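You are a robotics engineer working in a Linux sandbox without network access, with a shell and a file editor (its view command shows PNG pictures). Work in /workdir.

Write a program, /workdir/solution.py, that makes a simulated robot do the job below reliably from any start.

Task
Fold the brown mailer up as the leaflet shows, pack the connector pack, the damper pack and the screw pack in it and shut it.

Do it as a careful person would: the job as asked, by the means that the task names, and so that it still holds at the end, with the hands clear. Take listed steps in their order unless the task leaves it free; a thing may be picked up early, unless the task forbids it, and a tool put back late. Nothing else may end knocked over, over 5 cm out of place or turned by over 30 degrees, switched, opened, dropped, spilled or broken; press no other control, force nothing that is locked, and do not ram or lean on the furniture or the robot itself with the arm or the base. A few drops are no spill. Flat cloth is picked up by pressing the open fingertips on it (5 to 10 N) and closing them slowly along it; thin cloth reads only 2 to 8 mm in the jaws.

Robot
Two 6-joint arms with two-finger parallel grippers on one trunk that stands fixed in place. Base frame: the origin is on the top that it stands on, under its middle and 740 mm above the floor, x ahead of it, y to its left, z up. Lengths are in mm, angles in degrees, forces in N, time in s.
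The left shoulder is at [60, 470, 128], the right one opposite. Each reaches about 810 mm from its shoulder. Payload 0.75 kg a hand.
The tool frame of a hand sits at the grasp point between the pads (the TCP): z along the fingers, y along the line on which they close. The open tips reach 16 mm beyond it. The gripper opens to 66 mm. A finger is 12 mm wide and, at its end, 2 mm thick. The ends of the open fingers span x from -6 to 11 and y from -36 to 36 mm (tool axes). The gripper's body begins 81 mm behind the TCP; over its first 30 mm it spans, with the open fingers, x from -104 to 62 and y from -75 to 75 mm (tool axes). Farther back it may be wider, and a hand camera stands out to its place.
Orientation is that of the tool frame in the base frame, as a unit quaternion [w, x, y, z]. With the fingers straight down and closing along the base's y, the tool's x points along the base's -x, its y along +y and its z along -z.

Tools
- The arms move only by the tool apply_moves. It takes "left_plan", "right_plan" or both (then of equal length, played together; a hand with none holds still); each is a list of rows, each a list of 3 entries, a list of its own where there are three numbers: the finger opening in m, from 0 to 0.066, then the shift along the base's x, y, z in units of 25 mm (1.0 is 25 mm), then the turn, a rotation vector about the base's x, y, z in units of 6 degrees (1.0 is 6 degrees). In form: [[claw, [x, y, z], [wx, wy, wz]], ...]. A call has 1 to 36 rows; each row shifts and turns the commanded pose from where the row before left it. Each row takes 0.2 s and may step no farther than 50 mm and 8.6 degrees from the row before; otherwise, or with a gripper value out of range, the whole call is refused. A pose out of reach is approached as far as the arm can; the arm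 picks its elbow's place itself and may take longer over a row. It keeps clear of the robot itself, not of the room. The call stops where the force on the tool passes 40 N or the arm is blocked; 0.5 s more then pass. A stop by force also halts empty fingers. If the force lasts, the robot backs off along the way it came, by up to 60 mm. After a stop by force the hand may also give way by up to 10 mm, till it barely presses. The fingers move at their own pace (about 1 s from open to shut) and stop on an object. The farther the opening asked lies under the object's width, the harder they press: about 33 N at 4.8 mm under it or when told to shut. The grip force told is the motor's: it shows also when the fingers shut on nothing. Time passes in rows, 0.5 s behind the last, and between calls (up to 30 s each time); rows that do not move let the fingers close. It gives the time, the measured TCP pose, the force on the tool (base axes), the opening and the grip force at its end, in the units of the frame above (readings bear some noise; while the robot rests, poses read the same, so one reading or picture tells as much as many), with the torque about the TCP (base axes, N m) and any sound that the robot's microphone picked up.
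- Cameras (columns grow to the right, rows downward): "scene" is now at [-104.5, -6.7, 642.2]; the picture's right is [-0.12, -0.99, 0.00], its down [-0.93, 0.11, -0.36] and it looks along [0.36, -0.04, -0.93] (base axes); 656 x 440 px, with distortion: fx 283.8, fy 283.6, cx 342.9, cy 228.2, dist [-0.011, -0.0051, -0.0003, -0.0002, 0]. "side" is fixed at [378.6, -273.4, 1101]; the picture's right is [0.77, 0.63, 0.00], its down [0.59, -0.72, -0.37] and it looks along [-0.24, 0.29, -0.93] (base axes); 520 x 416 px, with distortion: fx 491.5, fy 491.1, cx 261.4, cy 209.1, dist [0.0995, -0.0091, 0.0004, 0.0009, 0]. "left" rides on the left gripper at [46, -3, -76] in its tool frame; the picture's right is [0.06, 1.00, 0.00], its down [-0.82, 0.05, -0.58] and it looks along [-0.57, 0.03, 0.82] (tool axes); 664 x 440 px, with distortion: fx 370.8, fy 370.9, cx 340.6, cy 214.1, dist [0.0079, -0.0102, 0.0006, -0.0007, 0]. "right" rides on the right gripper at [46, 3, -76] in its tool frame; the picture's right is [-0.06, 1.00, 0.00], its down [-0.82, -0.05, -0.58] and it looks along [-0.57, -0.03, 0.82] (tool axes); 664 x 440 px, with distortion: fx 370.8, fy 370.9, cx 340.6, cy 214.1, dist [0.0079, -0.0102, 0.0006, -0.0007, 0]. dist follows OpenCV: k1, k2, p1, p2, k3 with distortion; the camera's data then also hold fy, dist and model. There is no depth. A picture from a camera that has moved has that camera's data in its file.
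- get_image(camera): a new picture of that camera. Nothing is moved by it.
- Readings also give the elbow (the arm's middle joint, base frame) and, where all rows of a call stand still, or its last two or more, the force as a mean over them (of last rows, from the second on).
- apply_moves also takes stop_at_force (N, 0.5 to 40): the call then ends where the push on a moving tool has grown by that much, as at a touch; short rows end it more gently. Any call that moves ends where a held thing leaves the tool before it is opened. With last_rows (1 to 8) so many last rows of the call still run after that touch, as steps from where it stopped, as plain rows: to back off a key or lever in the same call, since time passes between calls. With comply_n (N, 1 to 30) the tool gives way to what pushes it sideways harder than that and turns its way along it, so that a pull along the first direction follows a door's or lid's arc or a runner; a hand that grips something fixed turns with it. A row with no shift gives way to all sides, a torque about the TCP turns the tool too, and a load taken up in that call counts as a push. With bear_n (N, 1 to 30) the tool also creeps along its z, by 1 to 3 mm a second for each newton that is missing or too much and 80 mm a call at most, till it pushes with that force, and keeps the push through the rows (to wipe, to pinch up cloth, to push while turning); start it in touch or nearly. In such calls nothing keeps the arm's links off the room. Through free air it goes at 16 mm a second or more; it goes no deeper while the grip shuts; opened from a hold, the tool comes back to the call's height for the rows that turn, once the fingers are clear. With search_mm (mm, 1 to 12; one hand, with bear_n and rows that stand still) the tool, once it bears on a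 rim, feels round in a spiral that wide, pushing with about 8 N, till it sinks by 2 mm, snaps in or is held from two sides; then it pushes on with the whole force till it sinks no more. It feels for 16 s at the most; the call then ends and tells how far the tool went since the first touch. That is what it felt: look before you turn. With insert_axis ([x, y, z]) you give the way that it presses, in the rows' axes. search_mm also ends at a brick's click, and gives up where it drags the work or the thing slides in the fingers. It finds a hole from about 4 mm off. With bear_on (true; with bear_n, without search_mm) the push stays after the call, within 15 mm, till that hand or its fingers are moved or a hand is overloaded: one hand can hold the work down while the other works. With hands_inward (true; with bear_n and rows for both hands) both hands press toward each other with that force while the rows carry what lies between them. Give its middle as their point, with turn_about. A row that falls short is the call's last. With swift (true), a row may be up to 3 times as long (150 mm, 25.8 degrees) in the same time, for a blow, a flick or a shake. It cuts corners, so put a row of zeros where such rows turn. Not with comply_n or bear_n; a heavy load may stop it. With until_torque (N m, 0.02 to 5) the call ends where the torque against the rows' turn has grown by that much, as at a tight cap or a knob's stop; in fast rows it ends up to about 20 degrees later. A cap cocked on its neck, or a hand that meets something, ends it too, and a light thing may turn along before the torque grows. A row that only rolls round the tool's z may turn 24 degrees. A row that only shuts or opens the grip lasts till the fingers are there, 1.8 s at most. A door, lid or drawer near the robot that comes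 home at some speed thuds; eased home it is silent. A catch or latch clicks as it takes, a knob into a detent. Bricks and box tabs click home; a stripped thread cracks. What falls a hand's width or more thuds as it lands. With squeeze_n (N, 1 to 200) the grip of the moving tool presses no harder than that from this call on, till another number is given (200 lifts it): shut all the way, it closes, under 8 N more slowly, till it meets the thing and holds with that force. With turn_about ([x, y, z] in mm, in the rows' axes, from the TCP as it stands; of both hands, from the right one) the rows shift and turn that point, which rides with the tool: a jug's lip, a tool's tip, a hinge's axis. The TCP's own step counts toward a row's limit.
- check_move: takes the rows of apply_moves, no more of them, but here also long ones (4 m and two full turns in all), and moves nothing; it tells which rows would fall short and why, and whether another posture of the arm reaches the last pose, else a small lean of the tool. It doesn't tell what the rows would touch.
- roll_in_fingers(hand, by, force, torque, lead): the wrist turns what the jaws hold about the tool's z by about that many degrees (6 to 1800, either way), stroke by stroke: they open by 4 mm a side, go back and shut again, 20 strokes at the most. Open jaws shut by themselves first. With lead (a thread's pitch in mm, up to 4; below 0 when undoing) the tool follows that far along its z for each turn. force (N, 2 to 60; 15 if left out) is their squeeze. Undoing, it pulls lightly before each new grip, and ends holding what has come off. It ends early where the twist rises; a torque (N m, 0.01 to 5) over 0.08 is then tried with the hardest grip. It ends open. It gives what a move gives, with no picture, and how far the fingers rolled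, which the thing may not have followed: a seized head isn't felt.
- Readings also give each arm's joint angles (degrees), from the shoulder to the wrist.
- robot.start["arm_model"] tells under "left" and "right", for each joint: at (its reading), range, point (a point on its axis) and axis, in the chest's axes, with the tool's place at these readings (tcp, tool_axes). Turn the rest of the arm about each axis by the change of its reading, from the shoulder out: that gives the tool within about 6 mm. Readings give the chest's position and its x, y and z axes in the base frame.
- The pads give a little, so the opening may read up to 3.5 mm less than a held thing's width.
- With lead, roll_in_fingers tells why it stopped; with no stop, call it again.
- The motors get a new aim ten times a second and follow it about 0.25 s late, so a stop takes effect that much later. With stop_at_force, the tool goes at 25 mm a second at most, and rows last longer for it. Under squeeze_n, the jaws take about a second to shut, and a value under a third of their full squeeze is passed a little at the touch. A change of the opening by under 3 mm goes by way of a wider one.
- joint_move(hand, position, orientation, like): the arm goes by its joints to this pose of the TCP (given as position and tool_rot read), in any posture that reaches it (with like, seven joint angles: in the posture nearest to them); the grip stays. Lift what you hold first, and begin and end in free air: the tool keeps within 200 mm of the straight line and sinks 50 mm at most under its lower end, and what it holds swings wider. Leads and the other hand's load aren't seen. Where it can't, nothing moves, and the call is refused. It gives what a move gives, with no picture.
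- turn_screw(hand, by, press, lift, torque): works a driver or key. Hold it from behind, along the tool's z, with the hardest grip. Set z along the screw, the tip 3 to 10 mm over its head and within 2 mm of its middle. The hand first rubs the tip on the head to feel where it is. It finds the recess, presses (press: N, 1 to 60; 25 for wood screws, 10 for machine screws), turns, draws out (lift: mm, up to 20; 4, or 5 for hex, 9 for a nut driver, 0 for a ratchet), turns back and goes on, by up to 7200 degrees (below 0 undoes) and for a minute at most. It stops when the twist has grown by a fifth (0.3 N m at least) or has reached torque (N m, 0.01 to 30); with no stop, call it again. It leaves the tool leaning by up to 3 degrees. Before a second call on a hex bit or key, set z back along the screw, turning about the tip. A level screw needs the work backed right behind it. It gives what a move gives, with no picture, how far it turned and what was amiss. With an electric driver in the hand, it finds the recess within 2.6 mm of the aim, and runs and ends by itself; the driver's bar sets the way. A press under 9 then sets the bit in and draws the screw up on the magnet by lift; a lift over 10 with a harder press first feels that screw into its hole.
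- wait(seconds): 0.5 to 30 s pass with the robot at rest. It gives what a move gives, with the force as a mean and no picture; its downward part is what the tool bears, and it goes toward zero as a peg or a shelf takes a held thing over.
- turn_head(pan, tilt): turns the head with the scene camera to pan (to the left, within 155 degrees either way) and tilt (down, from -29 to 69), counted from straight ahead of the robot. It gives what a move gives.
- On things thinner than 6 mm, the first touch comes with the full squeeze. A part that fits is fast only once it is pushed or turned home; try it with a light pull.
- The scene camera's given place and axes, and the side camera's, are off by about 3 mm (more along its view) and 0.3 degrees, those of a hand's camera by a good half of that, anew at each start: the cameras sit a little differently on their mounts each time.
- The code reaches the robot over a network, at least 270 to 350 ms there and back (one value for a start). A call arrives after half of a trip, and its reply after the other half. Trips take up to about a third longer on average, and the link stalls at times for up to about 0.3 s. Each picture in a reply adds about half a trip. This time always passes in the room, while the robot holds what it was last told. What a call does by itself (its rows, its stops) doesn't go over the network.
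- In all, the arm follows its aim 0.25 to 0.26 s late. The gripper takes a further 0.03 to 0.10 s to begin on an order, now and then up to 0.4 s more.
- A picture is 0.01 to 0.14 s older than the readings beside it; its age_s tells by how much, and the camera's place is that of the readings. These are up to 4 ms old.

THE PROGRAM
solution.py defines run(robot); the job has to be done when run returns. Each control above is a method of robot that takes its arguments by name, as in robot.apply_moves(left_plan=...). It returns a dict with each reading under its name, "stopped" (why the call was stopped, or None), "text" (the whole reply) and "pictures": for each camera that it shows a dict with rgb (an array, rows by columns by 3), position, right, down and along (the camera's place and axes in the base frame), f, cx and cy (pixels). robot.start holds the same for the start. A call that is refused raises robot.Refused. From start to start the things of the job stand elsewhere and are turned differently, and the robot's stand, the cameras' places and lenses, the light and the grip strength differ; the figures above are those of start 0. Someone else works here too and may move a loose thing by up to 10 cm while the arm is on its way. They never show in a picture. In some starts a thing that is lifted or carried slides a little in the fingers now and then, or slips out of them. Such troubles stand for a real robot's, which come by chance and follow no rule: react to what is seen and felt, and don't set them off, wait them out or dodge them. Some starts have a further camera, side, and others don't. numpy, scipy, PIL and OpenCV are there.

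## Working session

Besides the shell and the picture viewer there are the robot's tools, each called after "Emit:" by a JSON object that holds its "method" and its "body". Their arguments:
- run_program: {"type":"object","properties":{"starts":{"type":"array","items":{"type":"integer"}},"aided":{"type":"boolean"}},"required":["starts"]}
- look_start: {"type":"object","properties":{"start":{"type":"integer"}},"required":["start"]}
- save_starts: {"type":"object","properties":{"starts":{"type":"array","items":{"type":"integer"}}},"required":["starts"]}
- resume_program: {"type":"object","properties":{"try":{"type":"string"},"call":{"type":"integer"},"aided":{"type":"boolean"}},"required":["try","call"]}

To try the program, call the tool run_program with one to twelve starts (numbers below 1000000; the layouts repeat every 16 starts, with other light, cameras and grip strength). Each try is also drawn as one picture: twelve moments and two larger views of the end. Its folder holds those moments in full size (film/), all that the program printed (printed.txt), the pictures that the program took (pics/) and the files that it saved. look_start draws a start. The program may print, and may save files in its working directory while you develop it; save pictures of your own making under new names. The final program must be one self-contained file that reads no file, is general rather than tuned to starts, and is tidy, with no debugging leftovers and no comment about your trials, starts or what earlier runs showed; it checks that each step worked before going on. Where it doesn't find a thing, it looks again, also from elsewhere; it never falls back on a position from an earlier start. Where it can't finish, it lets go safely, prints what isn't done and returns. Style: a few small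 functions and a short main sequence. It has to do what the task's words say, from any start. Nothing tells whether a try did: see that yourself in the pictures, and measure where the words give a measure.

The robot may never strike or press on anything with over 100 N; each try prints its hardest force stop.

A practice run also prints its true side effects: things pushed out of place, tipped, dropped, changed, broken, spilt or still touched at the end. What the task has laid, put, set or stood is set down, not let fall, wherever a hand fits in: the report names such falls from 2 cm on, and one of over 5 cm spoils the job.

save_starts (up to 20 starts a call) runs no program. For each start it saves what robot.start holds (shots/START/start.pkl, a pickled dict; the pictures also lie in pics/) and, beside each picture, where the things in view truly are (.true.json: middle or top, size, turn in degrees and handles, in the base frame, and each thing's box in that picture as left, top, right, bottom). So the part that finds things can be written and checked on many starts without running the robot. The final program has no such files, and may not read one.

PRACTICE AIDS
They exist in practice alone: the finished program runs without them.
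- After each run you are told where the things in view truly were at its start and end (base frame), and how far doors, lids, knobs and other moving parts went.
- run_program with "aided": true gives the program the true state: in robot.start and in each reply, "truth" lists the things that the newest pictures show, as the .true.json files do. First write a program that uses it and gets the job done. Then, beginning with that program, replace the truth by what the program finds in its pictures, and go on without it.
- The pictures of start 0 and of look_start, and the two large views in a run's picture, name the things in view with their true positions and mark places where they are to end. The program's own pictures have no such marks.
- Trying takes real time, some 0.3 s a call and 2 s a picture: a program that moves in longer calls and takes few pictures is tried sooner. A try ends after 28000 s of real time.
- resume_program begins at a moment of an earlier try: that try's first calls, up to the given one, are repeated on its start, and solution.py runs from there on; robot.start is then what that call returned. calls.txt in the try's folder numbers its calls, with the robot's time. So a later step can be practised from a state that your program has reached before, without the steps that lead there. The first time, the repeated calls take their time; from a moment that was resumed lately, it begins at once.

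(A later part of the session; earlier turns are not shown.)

```bash
cd /workdir/dev; cat steps.py
```

```text
TABLE = flat(0, 0, 0)
SLOTS = {'connector': (-51, -8), 'damper': (6, -8), 'screw': (54, 8)}  # each pack's y in the mailer, and the hand's lean there


def front(box, angle): return box.hinged((59.2, 0, 1.5), (0, -1, 0), angle)
def rear(box, angle): return box.hinged((-59.2, 0, 1.5), (0, 1, 0), angle)
def lid_at(box, angle): return box.carry(Frame(vec(-59.2, 0, 64.3), euler('y', angle)))
def glide(box, goal): return [flat(*p) for p in np.linspace([*box.at[:2], box.yaw], [*goal.at[:2], goal.yaw], 5)[1:]]
def aside(h): return TABLE.hand((300, 260, 170), -75, 65, -30, 66, h)
def wall_grip(box, h, angle, gap=0): return front(box, angle).hand((90, 58, 1.5), 204, 0, -90, gap, h)


def survey(arms, eyes):
    """Finds the blank and the table's edge, and learns from the blank how far joints and cameras are off."""
    arms.move({h: aside(h) for h in NAME}, rest=1)
    over = flat(*eyes.locate([]).at[:2], 0)
    views = [eyes.look(h) for h in (None, L, R)]
    for pose in (((40, 120, 160), -90, 25, -130), ((-30, 100, 110), -90, 55, -90), ((-30, 90, 130), -90, 90, -90),
                 ((0, 150, 120), -90, 90, 0), ((120, 100, 100), -135, 70, 0)):
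        arms.move({h: over.hand(*pose, 66, h) for h in NAME}, rest=1)
        views += [eyes.look(h) for h in NAME]
    eyes.calibrate(views)
    note_fit(eyes, views, (), {})  # DBG
    expect(eyes.score(views) > .55 * len(views), 'the pictures of the blank do not agree')
    eyes.edge = table_edge(views[0])
    log(eyes.edge, arms.offsets)  # DBG
    arms.move({h: aside(h) for h in NAME})


def tow_to_edge(arms, eyes):
    """Slides the blank under a fingertip until its front wall overhangs the table."""
    for _ in range(5):
        box = eyes.locate(NAME)
        way = (eyes.edge + 4, -190) - box.world((59, -30, 0))[:2]
        if abs(way[0]) < 12 and abs(way[1]) < 45:
            return box
        pin = TABLE.hand(box.world((20, 0, 3)), 70, 80)
        arms.move({R: [pin.shifted(z=70), pin.shifted(z=20)]})
        arms.move({R: pin.shifted(z=-3)}, step=6)
        stroke = way * (1.05 + 14 / np.linalg.norm(way))
        parts = int(np.linalg.norm(stroke) / 45) + 1
        for _ in range(parts):
            arms.press(R, 8)
            arms.move({R: arms.goal[R].shifted(*stroke / parts)}, step=8)
        here = Frame(arms.pose(R).at, pin.rot)
        arms.move({R: [here, here.shifted(z=30), aside(R)]})
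        eyes.box = box.shifted(*way)
    raise Trouble('the blank does not follow the finger')


def raise_front_wall(arms, eyes):
    box, goal = tow_to_edge(arms, eyes), flat(295, -200, -15)
    grip = TABLE.hand((92, -75, 1.5), 135, 0, 90)
    shut, pin = front(box, 35).carry(grip), TABLE.hand(box.world((0, 10, 3)), -70, 48)
    def near(x, z): return shut.shifted(*box.rot.apply((x, 0, z))).opened(66)
    arms.move({R: [near(10, 50), near(32, 25)], L: [pin.shifted(z=70), pin.shifted(z=20)]})
    arms.move({R: near(32, -10), L: pin.shifted(z=-6)}, step=8)
    arms.press(L, 10)
    arms.move({R: [near(-10, -10), shut]}, step=15)
    arms.pinch(R)
    arms.move({R: [front(b, a).carry(grip) for b, a in zip([box] + glide(box, goal), (60, 70, 80, 90, 102))],
               L: [pin.shifted(z=50), aside(L)]})
    arms.move({R: [front(goal, a).carry(grip) for a in (80, 60)]})
    free = arms.goal[R].opened(26)
    arms.move({R: [free, free.back(40).shifted(z=50), aside(R)]})
    eyes.box = goal
    eyes.confirm(NAME, 'front', 50)


def take_front_wall(arms, eyes, h):
    def grip(angle, gap=0): return wall_grip(eyes.box, h, angle, gap)
    ready = grip(min(eyes.mailer['front'], 88), 40)
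    arms.move({h: [grip(88, 40).back(130), ready.back(55)]})
    arms.move({h: [ready.opened(24), ready.opened(0), ready.opened(0), grip(88)]}, step=20)
    arms.pinch(h)
    eyes.mailer['front'] = 88


def carry(arms, eyes, h, *goals, both=False):
    """The hand that grips the mailer slides it through the goals; with both, the other hand goes along."""
    arms.move({h: arms.goal[h].shifted(z=arms.pose(h).at[2] + 1 - arms.goal[h].at[2])})
    way = [eyes.box] + [b for start, goal in zip((eyes.box, *goals), goals) for b in glide(start, goal)]
    arms.move({k: [b.carry(way[0].relative(arms.goal[k])) for b in way] for k in (NAME if both else [h])})
    eyes.box = way[-1]


def park(arms, eyes, h, *goals):
    carry(arms, eyes, h, *goals)
    arms.press(h, 10)


def let_go(arms, h):
    free = Frame(arms.pose(h).at, arms.goal[h].rot)
    arms.move({h: [free, free.opened(24), free.opened(24).back(70), aside(h)]})


def raise_back_wall(arms, eyes):
    """With the lid over the table's edge, one hand pins the base while the other lifts the lid and creases the wall."""
    def push(angle, r, y=10, swing=0, off=2):
        pitch = np.interp(angle, [0, 30, 70, 110, 165], [30, 15, 15, 22, 38])
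        return box.hand(rear(TABLE, angle).world((-59.2 - r, y, -off)), -swing, pitch)
    eyes.locate(NAME, 'front', 'back')
    take_front_wall(arms, eyes, R)
    carry(arms, eyes, R, flat(295, -210, -60), flat(eyes.edge - 46, -150, -90))
    arms.move({R: [wall_grip(eyes.box, R, a) for a in (105, 120, 138, 138, 120, 100, 78)]})
    free = arms.goal[R].opened(24)
    arms.move({R: [free, free.back(70), eyes.box.hand((90, 0, 150), 180, 60, 90)]})
    box = eyes.confirm([L], 'front', 67)
    hold, steep, under = box.hand((18, 10, 4), 180, 60, 90), box.hand((5, 10, 20), 180, 72, 90), push(0, 222, 66, 20, 20)
    arms.move({R: [steep.shifted(z=80), steep, hold.shifted(z=15)], L: [under.shifted(y=25, z=110), under.shifted(y=25), under]})
    arms.move({R: hold.shifted(z=-8)}, step=10)
    arms.press(R, 18)
    arms.move({L: [push(*p) for p in ((8, 220, 66, 20), (20, 215, 60, 20), (35, 205, 50, 20), (50, 190, 40, 15),
                                      (65, 170, 25, 10), (75, 120, 10, 10), (75, 50, 10, 10))]}, step=25)
    arms.move({L: [push(a, 50) for a in (120, 135, 145, 152)]}, step=6, rest=2)
    arms.move({L: [push(a, 52, off=6) for a in (150, 125, 100, 75)]}, step=20)
    arms.move({R: [hold.shifted(z=5), hold.back(20).shifted(z=20), hold.back(70).shifted(z=30), hold.back(140), aside(R)],
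               L: [push(70, 70, off=70), push(70, 70, 150, 20, 100), aside(L)]})
    eyes.mailer['lid'] = -14
    eyes.confirm(NAME, 'back', 65)


def fold_ear(arms, eyes, h, end):
    """Sweeps an ear in with the shut fingers; end is 1 at the front wall and -1 at the back wall."""
    def push(angle, off=7):
        p = (end * (59.2 - 42 * sin(angle) + off * cos(angle)), 95 + 42 * cos(angle) + off * sin(angle) / 3, 24)
        return box.hand(p, -90 + end * np.interp(angle, [-20, 45, 120, 160], [-25, 0, 0, 12]), 38, -90, side=h)
    park(arms, eyes, -h, flat(240, -70 - 45 * h * (end < 0), -25 * h))
    box = eyes.locate([h], 'back', 'lid')
    ready = push(-20, 22)
    arms.move({h: [ready.back(20).shifted(z=60), ready.back(20), ready]})
    arms.move({h: [push(a) for a in (*range(-10, 160, 20), 165)]}, step=10)
    arms.move({h: [push(a) for a in (140, 115, 90)] + [push(90).back(100), aside(h)]}, step=20)
    eyes.confirm([h], ('front ear' if end > 0 else 'back ear', h), 75, 'back')


def over_side(box, h, y, z, pitch, gap=0):
    """A pose beside the side wall, with the upper fingertip at (y, z)."""
    p = np.interp(y, [110, 200], [10, 25]), y + gap / 2 * sin(pitch), z - gap / 2 * cos(pitch)
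    return box.hand(p, -90, pitch, -90, gap, h)


def raise_side(arms, eyes, h):
    """Brings the side flap over the table's edge and lifts it from below; one that is rolled over is shorter."""
    park(arms, eyes, -h, flat(eyes.edge - 58, -60, -25 * h))
    box, r = eyes.locate([h], 'back', 'lid'), 55 if eyes.mailer['inner', h] > 50 else 105
    arms.move({h: [over_side(box, h, *p) for p in ((265, 110, 30), (265, 40, 15), (255, -25, 10), (205, -25, 10), (203, -2, 10))]})
    arms.move({h: [over_side(box, h, 98.2 + r * cos(a), 1.5 + r * sin(a), 10.5 + a / 4) for a in (13, 28, 43, 58, 73, 88, 94)]}, step=15)
    eyes.mailer['outer', h] = 45


def square_at_pole(arms, eyes):
    """Stands the back wall upright against the foot of the camera's pole, and eases off so that the side can roll in."""
    outward, held, prop = flat(0, 0, -40), arms.pose(R).relative(eyes.box), eyes.box.relative(arms.goal[L])
    carry(arms, eyes, R, *[outward.carry(flat(x, y, 0)) for x, y in ((245, -55), (185, 35), (120, -5), (104, -10))], both=True)
    arms.press(R, 11, outward.world((-1, 0, 0)))
    eased = Frame(arms.pose(R).at + outward.world((7, 0, 1)), arms.goal[R].rot)
    arms.move({R: eased, L: eased.carry(held).carry(prop.shifted(y=4))})
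    for _ in range(2):
        arms.move({R: arms.goal[R].shifted(*eased.at - arms.pose(R).at)})
    arms.press(R, 12)
    eyes.box = arms.pose(R).carry(held)
    log('  box', eyes.mailer['place'])  # DBG


def roll_side(arms, eyes, h):
    """Rolls the inner wall over the ears, between the open fingers."""
    def roll(a):
        r, pitch = np.interp(a, [20, 70, 110, 150], [18, 14, 14, 57]), np.interp(a, [0, 90, 140], [35, 52, 90])
        y = 98.2 - 6.8 * sin(min(a, 90)) - (r - 3) * sin(a) + 2 * cos(a)
        z = 64.7 + 6.8 * cos(min(a, 90)) + r * cos(a) + 2 * sin(a)
        return over_side(eyes.box, h, y, z, pitch, 58 if a < 90 else (103 - y) / sin(pitch))
    arms.move({h: [roll(a) for a in (5, 20, 45, 70, 90, 110, 130, 150, 160)]}, step=8, loose=True)
    eyes.mailer['inner', h] = 100


def lock_side(arms, eyes, h):
    """Clamps the inner wall lightly to the outer one, strokes it down until its tabs click, and presses its top level."""
    def clamp(z, gap, y=98): arms.move({h: eyes.box.hand((10, y, z), -90, 93, -90, gap, h)}, rest=2, loose=True)
    for z, gap in ((20, 22), (32, 16), (26, 8)):
        clamp(z, gap)
    for z, gap in ((14, 8), (9, 8), (4, 8), (0, 7), (-5, 7), (-10, 7)):
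        if not arms.clicks and arms.force(h)[2] < 24:
            clamp(z, gap, 106 - z / 3)
    clamp(10, 26)
    clamp(90, 26)
    above, top = over_side(eyes.box, h, 90, 100, 30), over_side(eyes.box, h, 78, 59, 30)
    arms.move({h: [above, top.shifted(z=16)]})
    arms.move({h: top}, step=8)
    arms.press(h, 18)
    arms.move({h: [above, aside(h)]})
    expect(arms.clicks, 'the tabs did not click home')


def fold_side(arms, eyes, h):
    eyes.locate(NAME, 'front', 'back', ('outer', h), ('inner', h))
    take_front_wall(arms, eyes, -h)
    if eyes.mailer['outer', h] + eyes.mailer['inner', h] < 30:
        fold_ear(arms, eyes, h, 1)
        fold_ear(arms, eyes, h, -1)
    if not arms.clicks:
        raise_side(arms, eyes, h)
        if h == L:
            square_at_pole(arms, eyes)
        roll_side(arms, eyes, h)
        lock_side(arms, eyes, h)
    eyes.mailer.update({(name, h): 90 for name in ('front ear', 'back ear', 'outer', 'top', 'inner')}, back=86)
    park(arms, eyes, -h, flat(240, -20, 10) if h == L else flat(210, -20, 35))
    let_go(arms, -h)
    arms.settle()
    arms.clicks = 0


def pack_grip(name, place, spare): return place.hand((0, 0, PACKS[name][2] - 12), 180, 66, 180, PACKS[name][1] + spare)
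def holds(arms, name): return abs(arms.pose(L).gap - PACKS[name][1]) < 5


def look_in(arms, eyes, name):
    """Where the pack lies in the mailer, or None."""
    y = SLOTS[name][0]
    above = eyes.box.hand((10, y / 2, 95), 180, 55, 180, 66)
    arms.move({L: above}, step=20, rest=1)
    place = find_pack(eyes.look(L), name, *eyes.box.world((0, y, 0))[:2], 90)
    arms.move({L: [above.back(50), aside(L)]})
    return place


def spot(eyes, name):
    for pan in PANS:
        if place := find_pack(eyes.look(pan=pan), name, 140, 200, 300):
            return place
    raise Trouble('the pack is not to be seen')


def approach(arms, eyes, name):
    """Comes down over the pack until two looks from the hand agree on where it lies."""
    place = None
    for _ in range(8):
        if not place:
            arms.move({L: aside(L)})
            place, height = spot(eyes, name), 105
        arms.move({L: pack_grip(name, place, 0).shifted(z=height).opened(66)}, rest=1)
        guess, place = place, find_pack(eyes.look(L), name, *place.at[:2], 90)
        if place and height < 100 and np.linalg.norm(place.at - guess.at) < 5:
            return place
        height = 85
    raise Trouble('the pack is not found from near')


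def pick_pack(arms, eyes, name):
    """Feels on both sides of the pack for what it lies on, grips it near its top and tells where it lay."""
    place = approach(arms, eyes, name)
    grip = pack_grip(name, place, 12)
    arms.move({L: [grip.shifted(z=28), grip.shifted(z=19 - grip.at[2])]}, step=10, stop_at_force=12)
    arms.press(L, 9)
    place.at[2] = arms.pose(L).at[2] - 2
    log('  floor', place.at)  # DBG
    arms.move({L: pack_grip(name, place, 12)})
    arms.move({L: arms.goal[L].opened(0)}, rest=2)
    expect(holds(arms, name), 'the fingers missed the pack')
    return place


def lay(arms, name, place, *way):
    """Carries the pack that way, sets it down at the place and lets go."""
    down = pack_grip(name, place, 5)
    arms.move({L: [p.opened(0) for p in (arms.goal[L].shifted(z=80), *way, down.shifted(z=70))]})
    note_held(arms, name)  # DBG
    for z in (18, 8, 0):
        if arms.force(L)[2] < 12:
            arms.move({L: down.shifted(z=z).opened(0)}, step=10)
    arms.move({L: arms.goal[L].opened(down.gap)}, rest=2)
    arms.move({L: down.shifted(z=60)}, step=20)


def pack(arms, eyes, name):
    source = pick_pack(arms, eyes, name)
    box, (y, lean) = eyes.locate([R], 'lid'), SLOTS[name]
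    slot = box.carry(Frame(vec(-3, y, 5), euler('x', lean)))
    try:
        lay(arms, name, slot, *[pack_grip(name, slot, 0).shifted(*p) for p in box.rot.apply([(60, 100 - y, 100), (20, 0, 95)])])
    except Trouble:
        if holds(arms, name):
            lay(arms, name, source)
        raise
    place = look_in(arms, eyes, name)
    expect(place and np.linalg.norm((place.at - slot.at)[:2]) < 25, 'the pack does not lie where it was put')


def bend_tuck(arms, eyes):
    def grip(angle, gap=0):
        return lid_at(eyes.box, eyes.mailer['lid']).hinged((0, 0, 113), (0, 1, 0), angle).hand((0, 60, 143), -90, 30, 0, gap, R)
    eyes.locate(NAME, 'lid')
    take_front_wall(arms, eyes, L)
    park(arms, eyes, L, flat(265, -10, 25))
    eyes.locate([R], 'lid', 'tuck')
    ready = grip(eyes.mailer['tuck'], 60)
    arms.move({R: [ready.back(110), ready.back(40)]})
    arms.move({R: ready}, step=15)
    arms.pinch(R)
    arms.move({R: [grip(a) for a in (20, 40, 60, 80, 100, 122)]})
    arms.move({R: [grip(a) for a in (100, 80, 60)]})
    arms.move({R: [grip(60, 40), grip(60, 40).back(110), aside(R)]})
    park(arms, eyes, L, flat(180, -16, 0), flat(122, -16, 0))
    let_go(arms, L)
    eyes.confirm(NAME, 'tuck', 57, 'lid')


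def fold_wings(arms, eyes):
    """Folds both wings in, tips the lid until they enter the box, and backs the box against the pole's foot."""
    def grip(h, lid, wing, gap=0):
        return lid_at(eyes.box, lid).hinged((0, 87 * h, 0), (0, 0, -h), wing).hand((0, 117, 58), -90, 46, 0, gap, h)
    lean = eyes.mailer['lid']
    ready = {h: grip(h, lean, 0, 50) for h in NAME}
    arms.move({h: [ready[h].shifted(90, 35 * h, 48), ready[h].shifted(-10, 5 * h, 48)] for h in NAME})
    arms.move({h: [ready[h], ready[h].opened(5)] for h in NAME}, step=15, rest=2)
    arms.move({h: [grip(h, lean, a, 5 * (a < 50)) for a in (5, 10, 15, 20, 30, 45, 50, 70, 92)] for h in NAME}, loose=True)
    arms.pinch(L, R)
    arms.move({h: [grip(h, a, 92) for a in (0, 10, 20, 30, 38)] for h in NAME}, step=10)
    eyes.box = flat(107, -14, 0)
    arms.move({h: grip(h, 38, 92) for h in NAME}, step=10)


def leave_wing(arms, h):
    free = arms.goal[h].opened(18)
    arms.move({h: free}, rest=2)
    arms.move({h: [free.back(58), aside(h).opened(0), aside(h)]})


def shut_lid(arms, eyes):
    """One finger brings the lid down while the other holds the tuck flap in until it is behind the front wall."""
    def astride(lid, pitch, gap, z):
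        return lid_at(eyes.box, lid).hand((-2 + gap / 2 * sin(pitch), 15, z + gap / 2 * cos(pitch)), 0, pitch, 90, gap)
    eyes.locate(NAME, 'lid', 'tuck')
    fold_wings(arms, eyes)
    leave_wing(arms, L)
    ready = astride(38, 36, 58, 88)
    arms.move({L: [ready.back(70).shifted(y=100, z=30), ready.back(70)]})
    arms.move({L: ready}, step=10)
    leave_wing(arms, R)
    arms.move({L: [astride(42, 51, 47, 86), astride(48, 66, 36, 82)]}, step=8, loose=True)
    snap(arms, 'tuck')  # DBG
    arms.move({L: [astride(a, 66, 36, 82) for a in (56, 62, 69)]}, step=5, loose=True)
    snap(arms, 'tuck')  # DBG
    expect(arms.pose(L).at[2] - arms.goal[L].at[2] < 12, 'the tuck flap met the front wall')
    for pose in ((73, 32, 46, 86), (82, 20, 55, 88), (92, 10, 60, 88)):
        arms.move({L: astride(*pose)}, step=8, loose=True)
    arms.press(L, 9)
    arms.move({L: [arms.goal[L].shifted(z=50), aside(L)]}, step=20)
    eyes.mailer.update(dict.fromkeys(PANELS, 90))
    eyes.locate(NAME, 'lid', 'tuck')
    expect(eyes.mailer['lid'] > 80 and eyes.mailer['tuck'] > 70, 'the lid is not shut')


def withdraw(arms):
    """Lets go and draws both hands clear."""
    for h in NAME:
        free = arms.pose(h).opened(min(arms.pose(h).gap + 18, 66))
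        out = free.back(58)
        for pose in (free, out, out.shifted(z=max(0, 150 - out.at[2])), aside(h)):
            with suppress(Trouble):
                arms.move({h: pose}, step=20, rest=1, loose=True)
    arms.settle()


def attempt(step, arms, eyes, *args):
    for _ in range(3):
        try:
            step(arms, eyes, *args)
            return True
        except (Trouble, arms.robot.Refused) as problem:
            print(f'{step.__name__}: {problem}')
            log('RETRY', problem)  # DBG
            withdraw(arms)
    return False


JOB = [('find the blank', survey), ('raise the front wall', raise_front_wall), ('raise the back wall', raise_back_wall),
       *[(f'fold the {NAME[h]} side', fold_side, h) for h in NAME], *[(f'put the {name} pack in', pack, name) for name in PACKS],
       ('bend the tuck flap', bend_tuck), ('shut the lid', shut_lid)]


def run(robot):
    arms = Arms(robot)
    eyes = Eyes(arms)
    for i, (_, step, *args) in enumerate(JOB):
        if not attempt(step, arms, eyes, *args):
            print('Not done:', ', '.join(what for what, *_ in JOB[i:]))
            return
    print('The mailer is folded, packed and shut.')
```

```bash
cd /workdir/dev; cat lib.py; cat real.py; cat sum.sh; cat roll.sh; cat build.py
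```

```text
import re
from contextlib import suppress

import cv2
import numpy as np
from scipy.optimize import least_squares
from scipy.spatial.transform import Rotation as Rot

L, R = 1, -1
NAME = {L: 'left', R: 'right'}
TIP = np.array([4., 0, 16])
PLAY = np.array([.12, .5, .43, .24, .22, .2])


class Trouble(Exception):
    """A step did not work."""


def expect(fact, problem):
    if not fact:
        raise Trouble(problem)


def vec(*v): return np.array(v, float)
def cos(a): return np.cos(np.radians(a))
def sin(a): return np.sin(np.radians(a))
def euler(axes, angles): return Rot.from_euler(axes, angles, degrees=True)
def at_most(length, v): return v * length / max(length, np.linalg.norm(v))
def flat(x, y, yaw): return Frame(vec(x, y, 0), euler('z', yaw))


class Frame:
    """A place and axes; for a hand, those of its fingertips, with the gap between them."""

    def __init__(self, at, rot, gap=0):
        self.at, self.rot, self.gap = at, rot, gap

    @property
    def yaw(self): return np.degrees(np.arctan2(*self.rot.apply([1, 0, 0])[1::-1]))
    def world(self, p): return self.at + self.rot.apply(p)
    def local(self, p): return self.rot.inv().apply(p - self.at)
    def shifted(self, x=0, y=0, z=0): return Frame(self.at + (x, y, z), self.rot, self.gap)
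    def back(self, by): return Frame(self.world((0, 0, -by)), self.rot, self.gap)
    def opened(self, gap): return Frame(self.at, self.rot, gap)
    def carry(self, other): return Frame(self.world(other.at), self.rot * other.rot, other.gap)
    def relative(self, other): return Frame(self.local(other.at), self.rot.inv() * other.rot, other.gap)

    def hinged(self, point, axis, angle):
        rot = self.rot * Rot.from_rotvec(vec(*axis) * angle, degrees=True)
        return Frame(self.world(point) - rot.apply(point), rot)

    def hand(self, p, heading, pitch, roll=0, gap=0, side=L):
        """A hand's pose in this frame; with no roll the jaws close sideways. Side R mirrors it."""
        return self.carry(Frame(vec(*p) * (1, side, 1), euler('ZYZ', [side * heading, 90 + pitch, side * roll]), gap))


def shoulder(h): return vec(60, 470 * h, 128)


def forward(h, q):
    fore = euler('ZY', [q[0], q[1] + q[2]])
    tool = fore * euler('ZYZ', q[3:])
    elbow = shoulder(h) + euler('ZY', q[:2]).apply([60, 0, 300])
    return Frame(elbow + fore.apply([0, 0, 300]) + tool.apply(TIP + (0, 0, 199.7)), tool)


def joints(h, pose):
    wrist = pose.world(-TIP - (0, 0, 199.7)) - shoulder(h)
    span, upper, crank = min(np.linalg.norm(wrist), 605), np.hypot(60, 300), np.arctan2(60, 300)
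    waist = np.arctan2(wrist[1], wrist[0])
    lean = np.arctan2(np.hypot(*wrist[:2]), wrist[2]) - np.arccos((upper ** 2 + span ** 2 - 300 ** 2) / (2 * upper * span))
    bend = np.arccos((span ** 2 - upper ** 2 - 300 ** 2) / (600 * upper))
    hand = (Rot.from_euler('ZY', [waist, lean + bend]).inv() * pose.rot).as_euler('ZYZ')
    return np.degrees(np.r_[waist, lean - crank, bend + crank, hand])


def droop(q):
    """By how many degrees each joint gives way under the arm's own weight."""
    _, a, b, c, d, _ = (q + np.eye(7, 6)).T
    height = 486 * cos(a) - 97 * sin(a) + (351 + 100 * cos(d)) * cos(a + b) - 100 * sin(a + b) * sin(d) * cos(c)
    return (height[6] - height[:6]) * (0, .092, .068, .266, .139, 0)


def with_offsets(h, pose, offsets):
    q = joints(h, pose)
    moved = forward(h, q + offsets)
    return Frame(pose.at + moved.at - forward(h, q).at, moved.rot, pose.gap)


def between(h, start, end, n):
    """n steps from start to end: the tips go straight, the wrist turns by its joints."""
    turns = np.linspace(joints(h, start), joints(h, end), n + 1)
    places = np.linspace([*start.at, start.gap], [*end.at, end.gap], n + 1)
    return [Frame(p[:3], forward(h, q).rot, p[3]) for p, q in zip(places, turns)]


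def rows_needed(h, start, end, step):
    way = between(h, start, end, 6)
    swing = 6 * max(np.degrees((b.rot * a.rot.inv()).magnitude()) for a, b in zip(way, way[1:]))
    return int(max(swing / 7.8, np.linalg.norm(end.at - start.at) / step, abs(end.gap - start.gap) / 13)) + 1


class Arms:
    """Moves the hands through poses, allowing for the joints' offsets, droop and friction."""

    def __init__(self, robot):
        self.robot, self.now, self.clicks = robot, robot.start, 0
        self.offsets = {h: np.zeros(6) for h in NAME}
        self.goal = {h: self.reading(h) for h in NAME}
        self.restart()

    def restart(self):
        """At the start and after a stop, the robot's aim is where the hands are."""
        self.lead = {h: np.zeros(6) for h in NAME}
        self.goal = {h: self.pose(h).opened(self.goal[h].gap) for h in NAME}
        self.sent = {h: with_offsets(h, self.reading(h), -droop(joints(h, self.reading(h)))) for h in NAME}

    def reading(self, h):
        rot = Rot.from_quat(np.roll(self.now[NAME[h] + '_tool_rot'], -1))
        return Frame(self.now[NAME[h] + '_position'] + rot.apply(TIP), rot, self.now[NAME[h] + '_finger_gap'])

    def pose(self, h): return with_offsets(h, self.reading(h), self.offsets[h])
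    def force(self, h): return vec(*self.now[NAME[h] + '_wrist_force'])

    def row(self, h, pose):
        q = joints(h, pose)
        self.lead[h] = np.clip(self.lead[h] + 2 * (q - joints(h, self.goal[h])), -PLAY, PLAY)
        old, new = self.sent[h], with_offsets(h, pose, self.lead[h] - droop(q) - self.offsets[h])
        shift = at_most(49, new.world(-TIP) - old.world(-TIP))
        turn = at_most(8.5, (new.rot * old.rot.inv()).as_rotvec(degrees=True))
        rot = Rot.from_rotvec(turn, degrees=True) * old.rot
        self.sent[h], self.goal[h] = Frame(old.world(-TIP) + shift + rot.apply(TIP), rot), pose
        note_joints(h, joints(h, new))  # DBG
        return [float(np.clip(pose.gap, 0, 66)) / 1000, (shift / 25).tolist(), (turn / 6).tolist()]

    def move(self, paths, step=40, rest=0, loose=False, **options):
        """Leads each hand through its poses, step mm a row, then stands still for rest rows.

        With loose, the fingers only guide the work, and the move goes on where it slides out of them."""
        moved = list(paths)  # DBG
        paths = {h: [self.goal[h], *np.ravel(paths.get(h, []))] for h in NAME}
        poses = []
        for k in range(max(map(len, paths.values())) - 1):
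            legs = {h: (p[min(k, len(p) - 1)], p[min(k + 1, len(p) - 1)]) for h, p in paths.items()}
            n = max(rows_needed(h, *leg, step) for h, leg in legs.items())
            poses += zip(*[between(h, *leg, n)[1:] for h, leg in legs.items()])
        poses += poses[-1:] * rest
        while poses:
            plans = {NAME[h] + '_plan': [self.row(h, p[i]) for p in poses[:36]] for i, h in enumerate(paths)}
            self.now = self.robot.apply_moves(**plans, **options)
            note(self, moved)  # DBG
            self.clicks += self.now['text'].count('click')
            if self.now['stopped'] or 'out of reach' in self.now['text']:
                self.restart()
                slid = re.search(r'row (\d+).*left the tool', self.now['text'])
                expect(loose and slid, self.now['stopped'] or 'a pose is out of reach')
                poses = poses[int(slid[1]) - 1:]
            else:
                poses = poses[36:]

    def settle(self):
        """Gives the robot the hands' aims outright, which clears what stops have added to them."""
        for h, aim in self.sent.items():
            with suppress(self.robot.Refused):
                self.now = self.robot.joint_move(hand=NAME[h], position=aim.world(-TIP).tolist(), like=self.now[NAME[h] + '_joint angles'],
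                                                 orientation=np.roll(aim.rot.as_quat(), 1).tolist())

    def pinch(self, *hands):
        self.move({h: self.goal[h].opened(0) for h in hands}, rest=2)
        expect(all(1 < self.reading(h).gap < 9 for h in hands), 'the card is not between the fingers')

    def press(self, h, force, way=vec(0, 0, -1)):
        """Shifts the aim that way until the hand presses with about that force."""
        for _ in range(12):
            short = force + self.force(h) @ way
            if short < 2:
                return
            self.move({h: self.goal[h].shifted(*way * np.clip(short * .4, 2, 5))})
        raise Trouble('the hand found nothing to press on')
"""real.py first last [run folder with st<first>.pkl] [K=V ...]"""
import sys, base64, pickle, glob
a, b = int(sys.argv[1]), int(sys.argv[2]); rest = sys.argv[3:]; saved = ''
if a:
    d = sorted(glob.glob('/workdir/runs/%s*' % rest.pop(0)))[0]; raw = open('%s/st%d.pkl' % (d, a), 'rb').read(); saved = base64.b64encode(raw).decode(); print('resume', d.split('/')[-1], 'call', pickle.loads(raw)[2])
src = ''.join(open('/workdir/dev/%s.py' % n).read() for n in ('lib', 'dbg', 'vis', 'steps'))
open('/workdir/solution.py', 'w').write(src + '\n' + '\n'.join(rest) + '\ndef run(robot): run_steps(robot, %d, %d, %r)\n' % (a, b, saved))
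#!/bin/bash
# sum.sh run: the state at the end and all that was amiss
for d in /workdir/runs/$1_*; do echo "-- ${d##*/}"; grep -E '^==|!!|TROUBLE|Error|RETRY' $d/log.txt | sed -E 's/^== ([0-9]+) .*/[\1]/; s/ *!! *//; s/; the commanded pose.*//; s/ \| stops so far[^|]*//; s/^stops so far[^|]*\|? ?//' | cut -c1-${2:-170} | tr '\n' ' '; echo; done
#!/bin/bash
# roll.sh run: the log of roll_side
for d in /workdir/runs/$1*; do echo "-- ${d##*/}"; grep -A${2:-15} -E ' g3[1-4] .*wt=' $d/log.txt | grep -v 'left the tool' | sed -E 's/ box=[^ ]*//; s/ r[0-9]+ / /' | cut -c1-130; done
import re
head = '''"""Folds the brown mailer, packs the three packs in it and shuts it.

Lengths are in mm and angles in degrees. The mailer's frame lies under the middle of its base, with x toward its front wall.
L and R name the hands and the mailer's sides, and are the sign of their y.
"""
'''
src = head + ''.join(open('/workdir/dev/%s.py' % n).read() for n in ('lib', 'vis', 'steps'))
src = ''.join(l for l in src.splitlines(True) if '# DBG' not in l)
compile(src, 'solution.py', 'exec'); open('/workdir/solution.py', 'w').write(src); print(len(src.splitlines()), 'lines')
```

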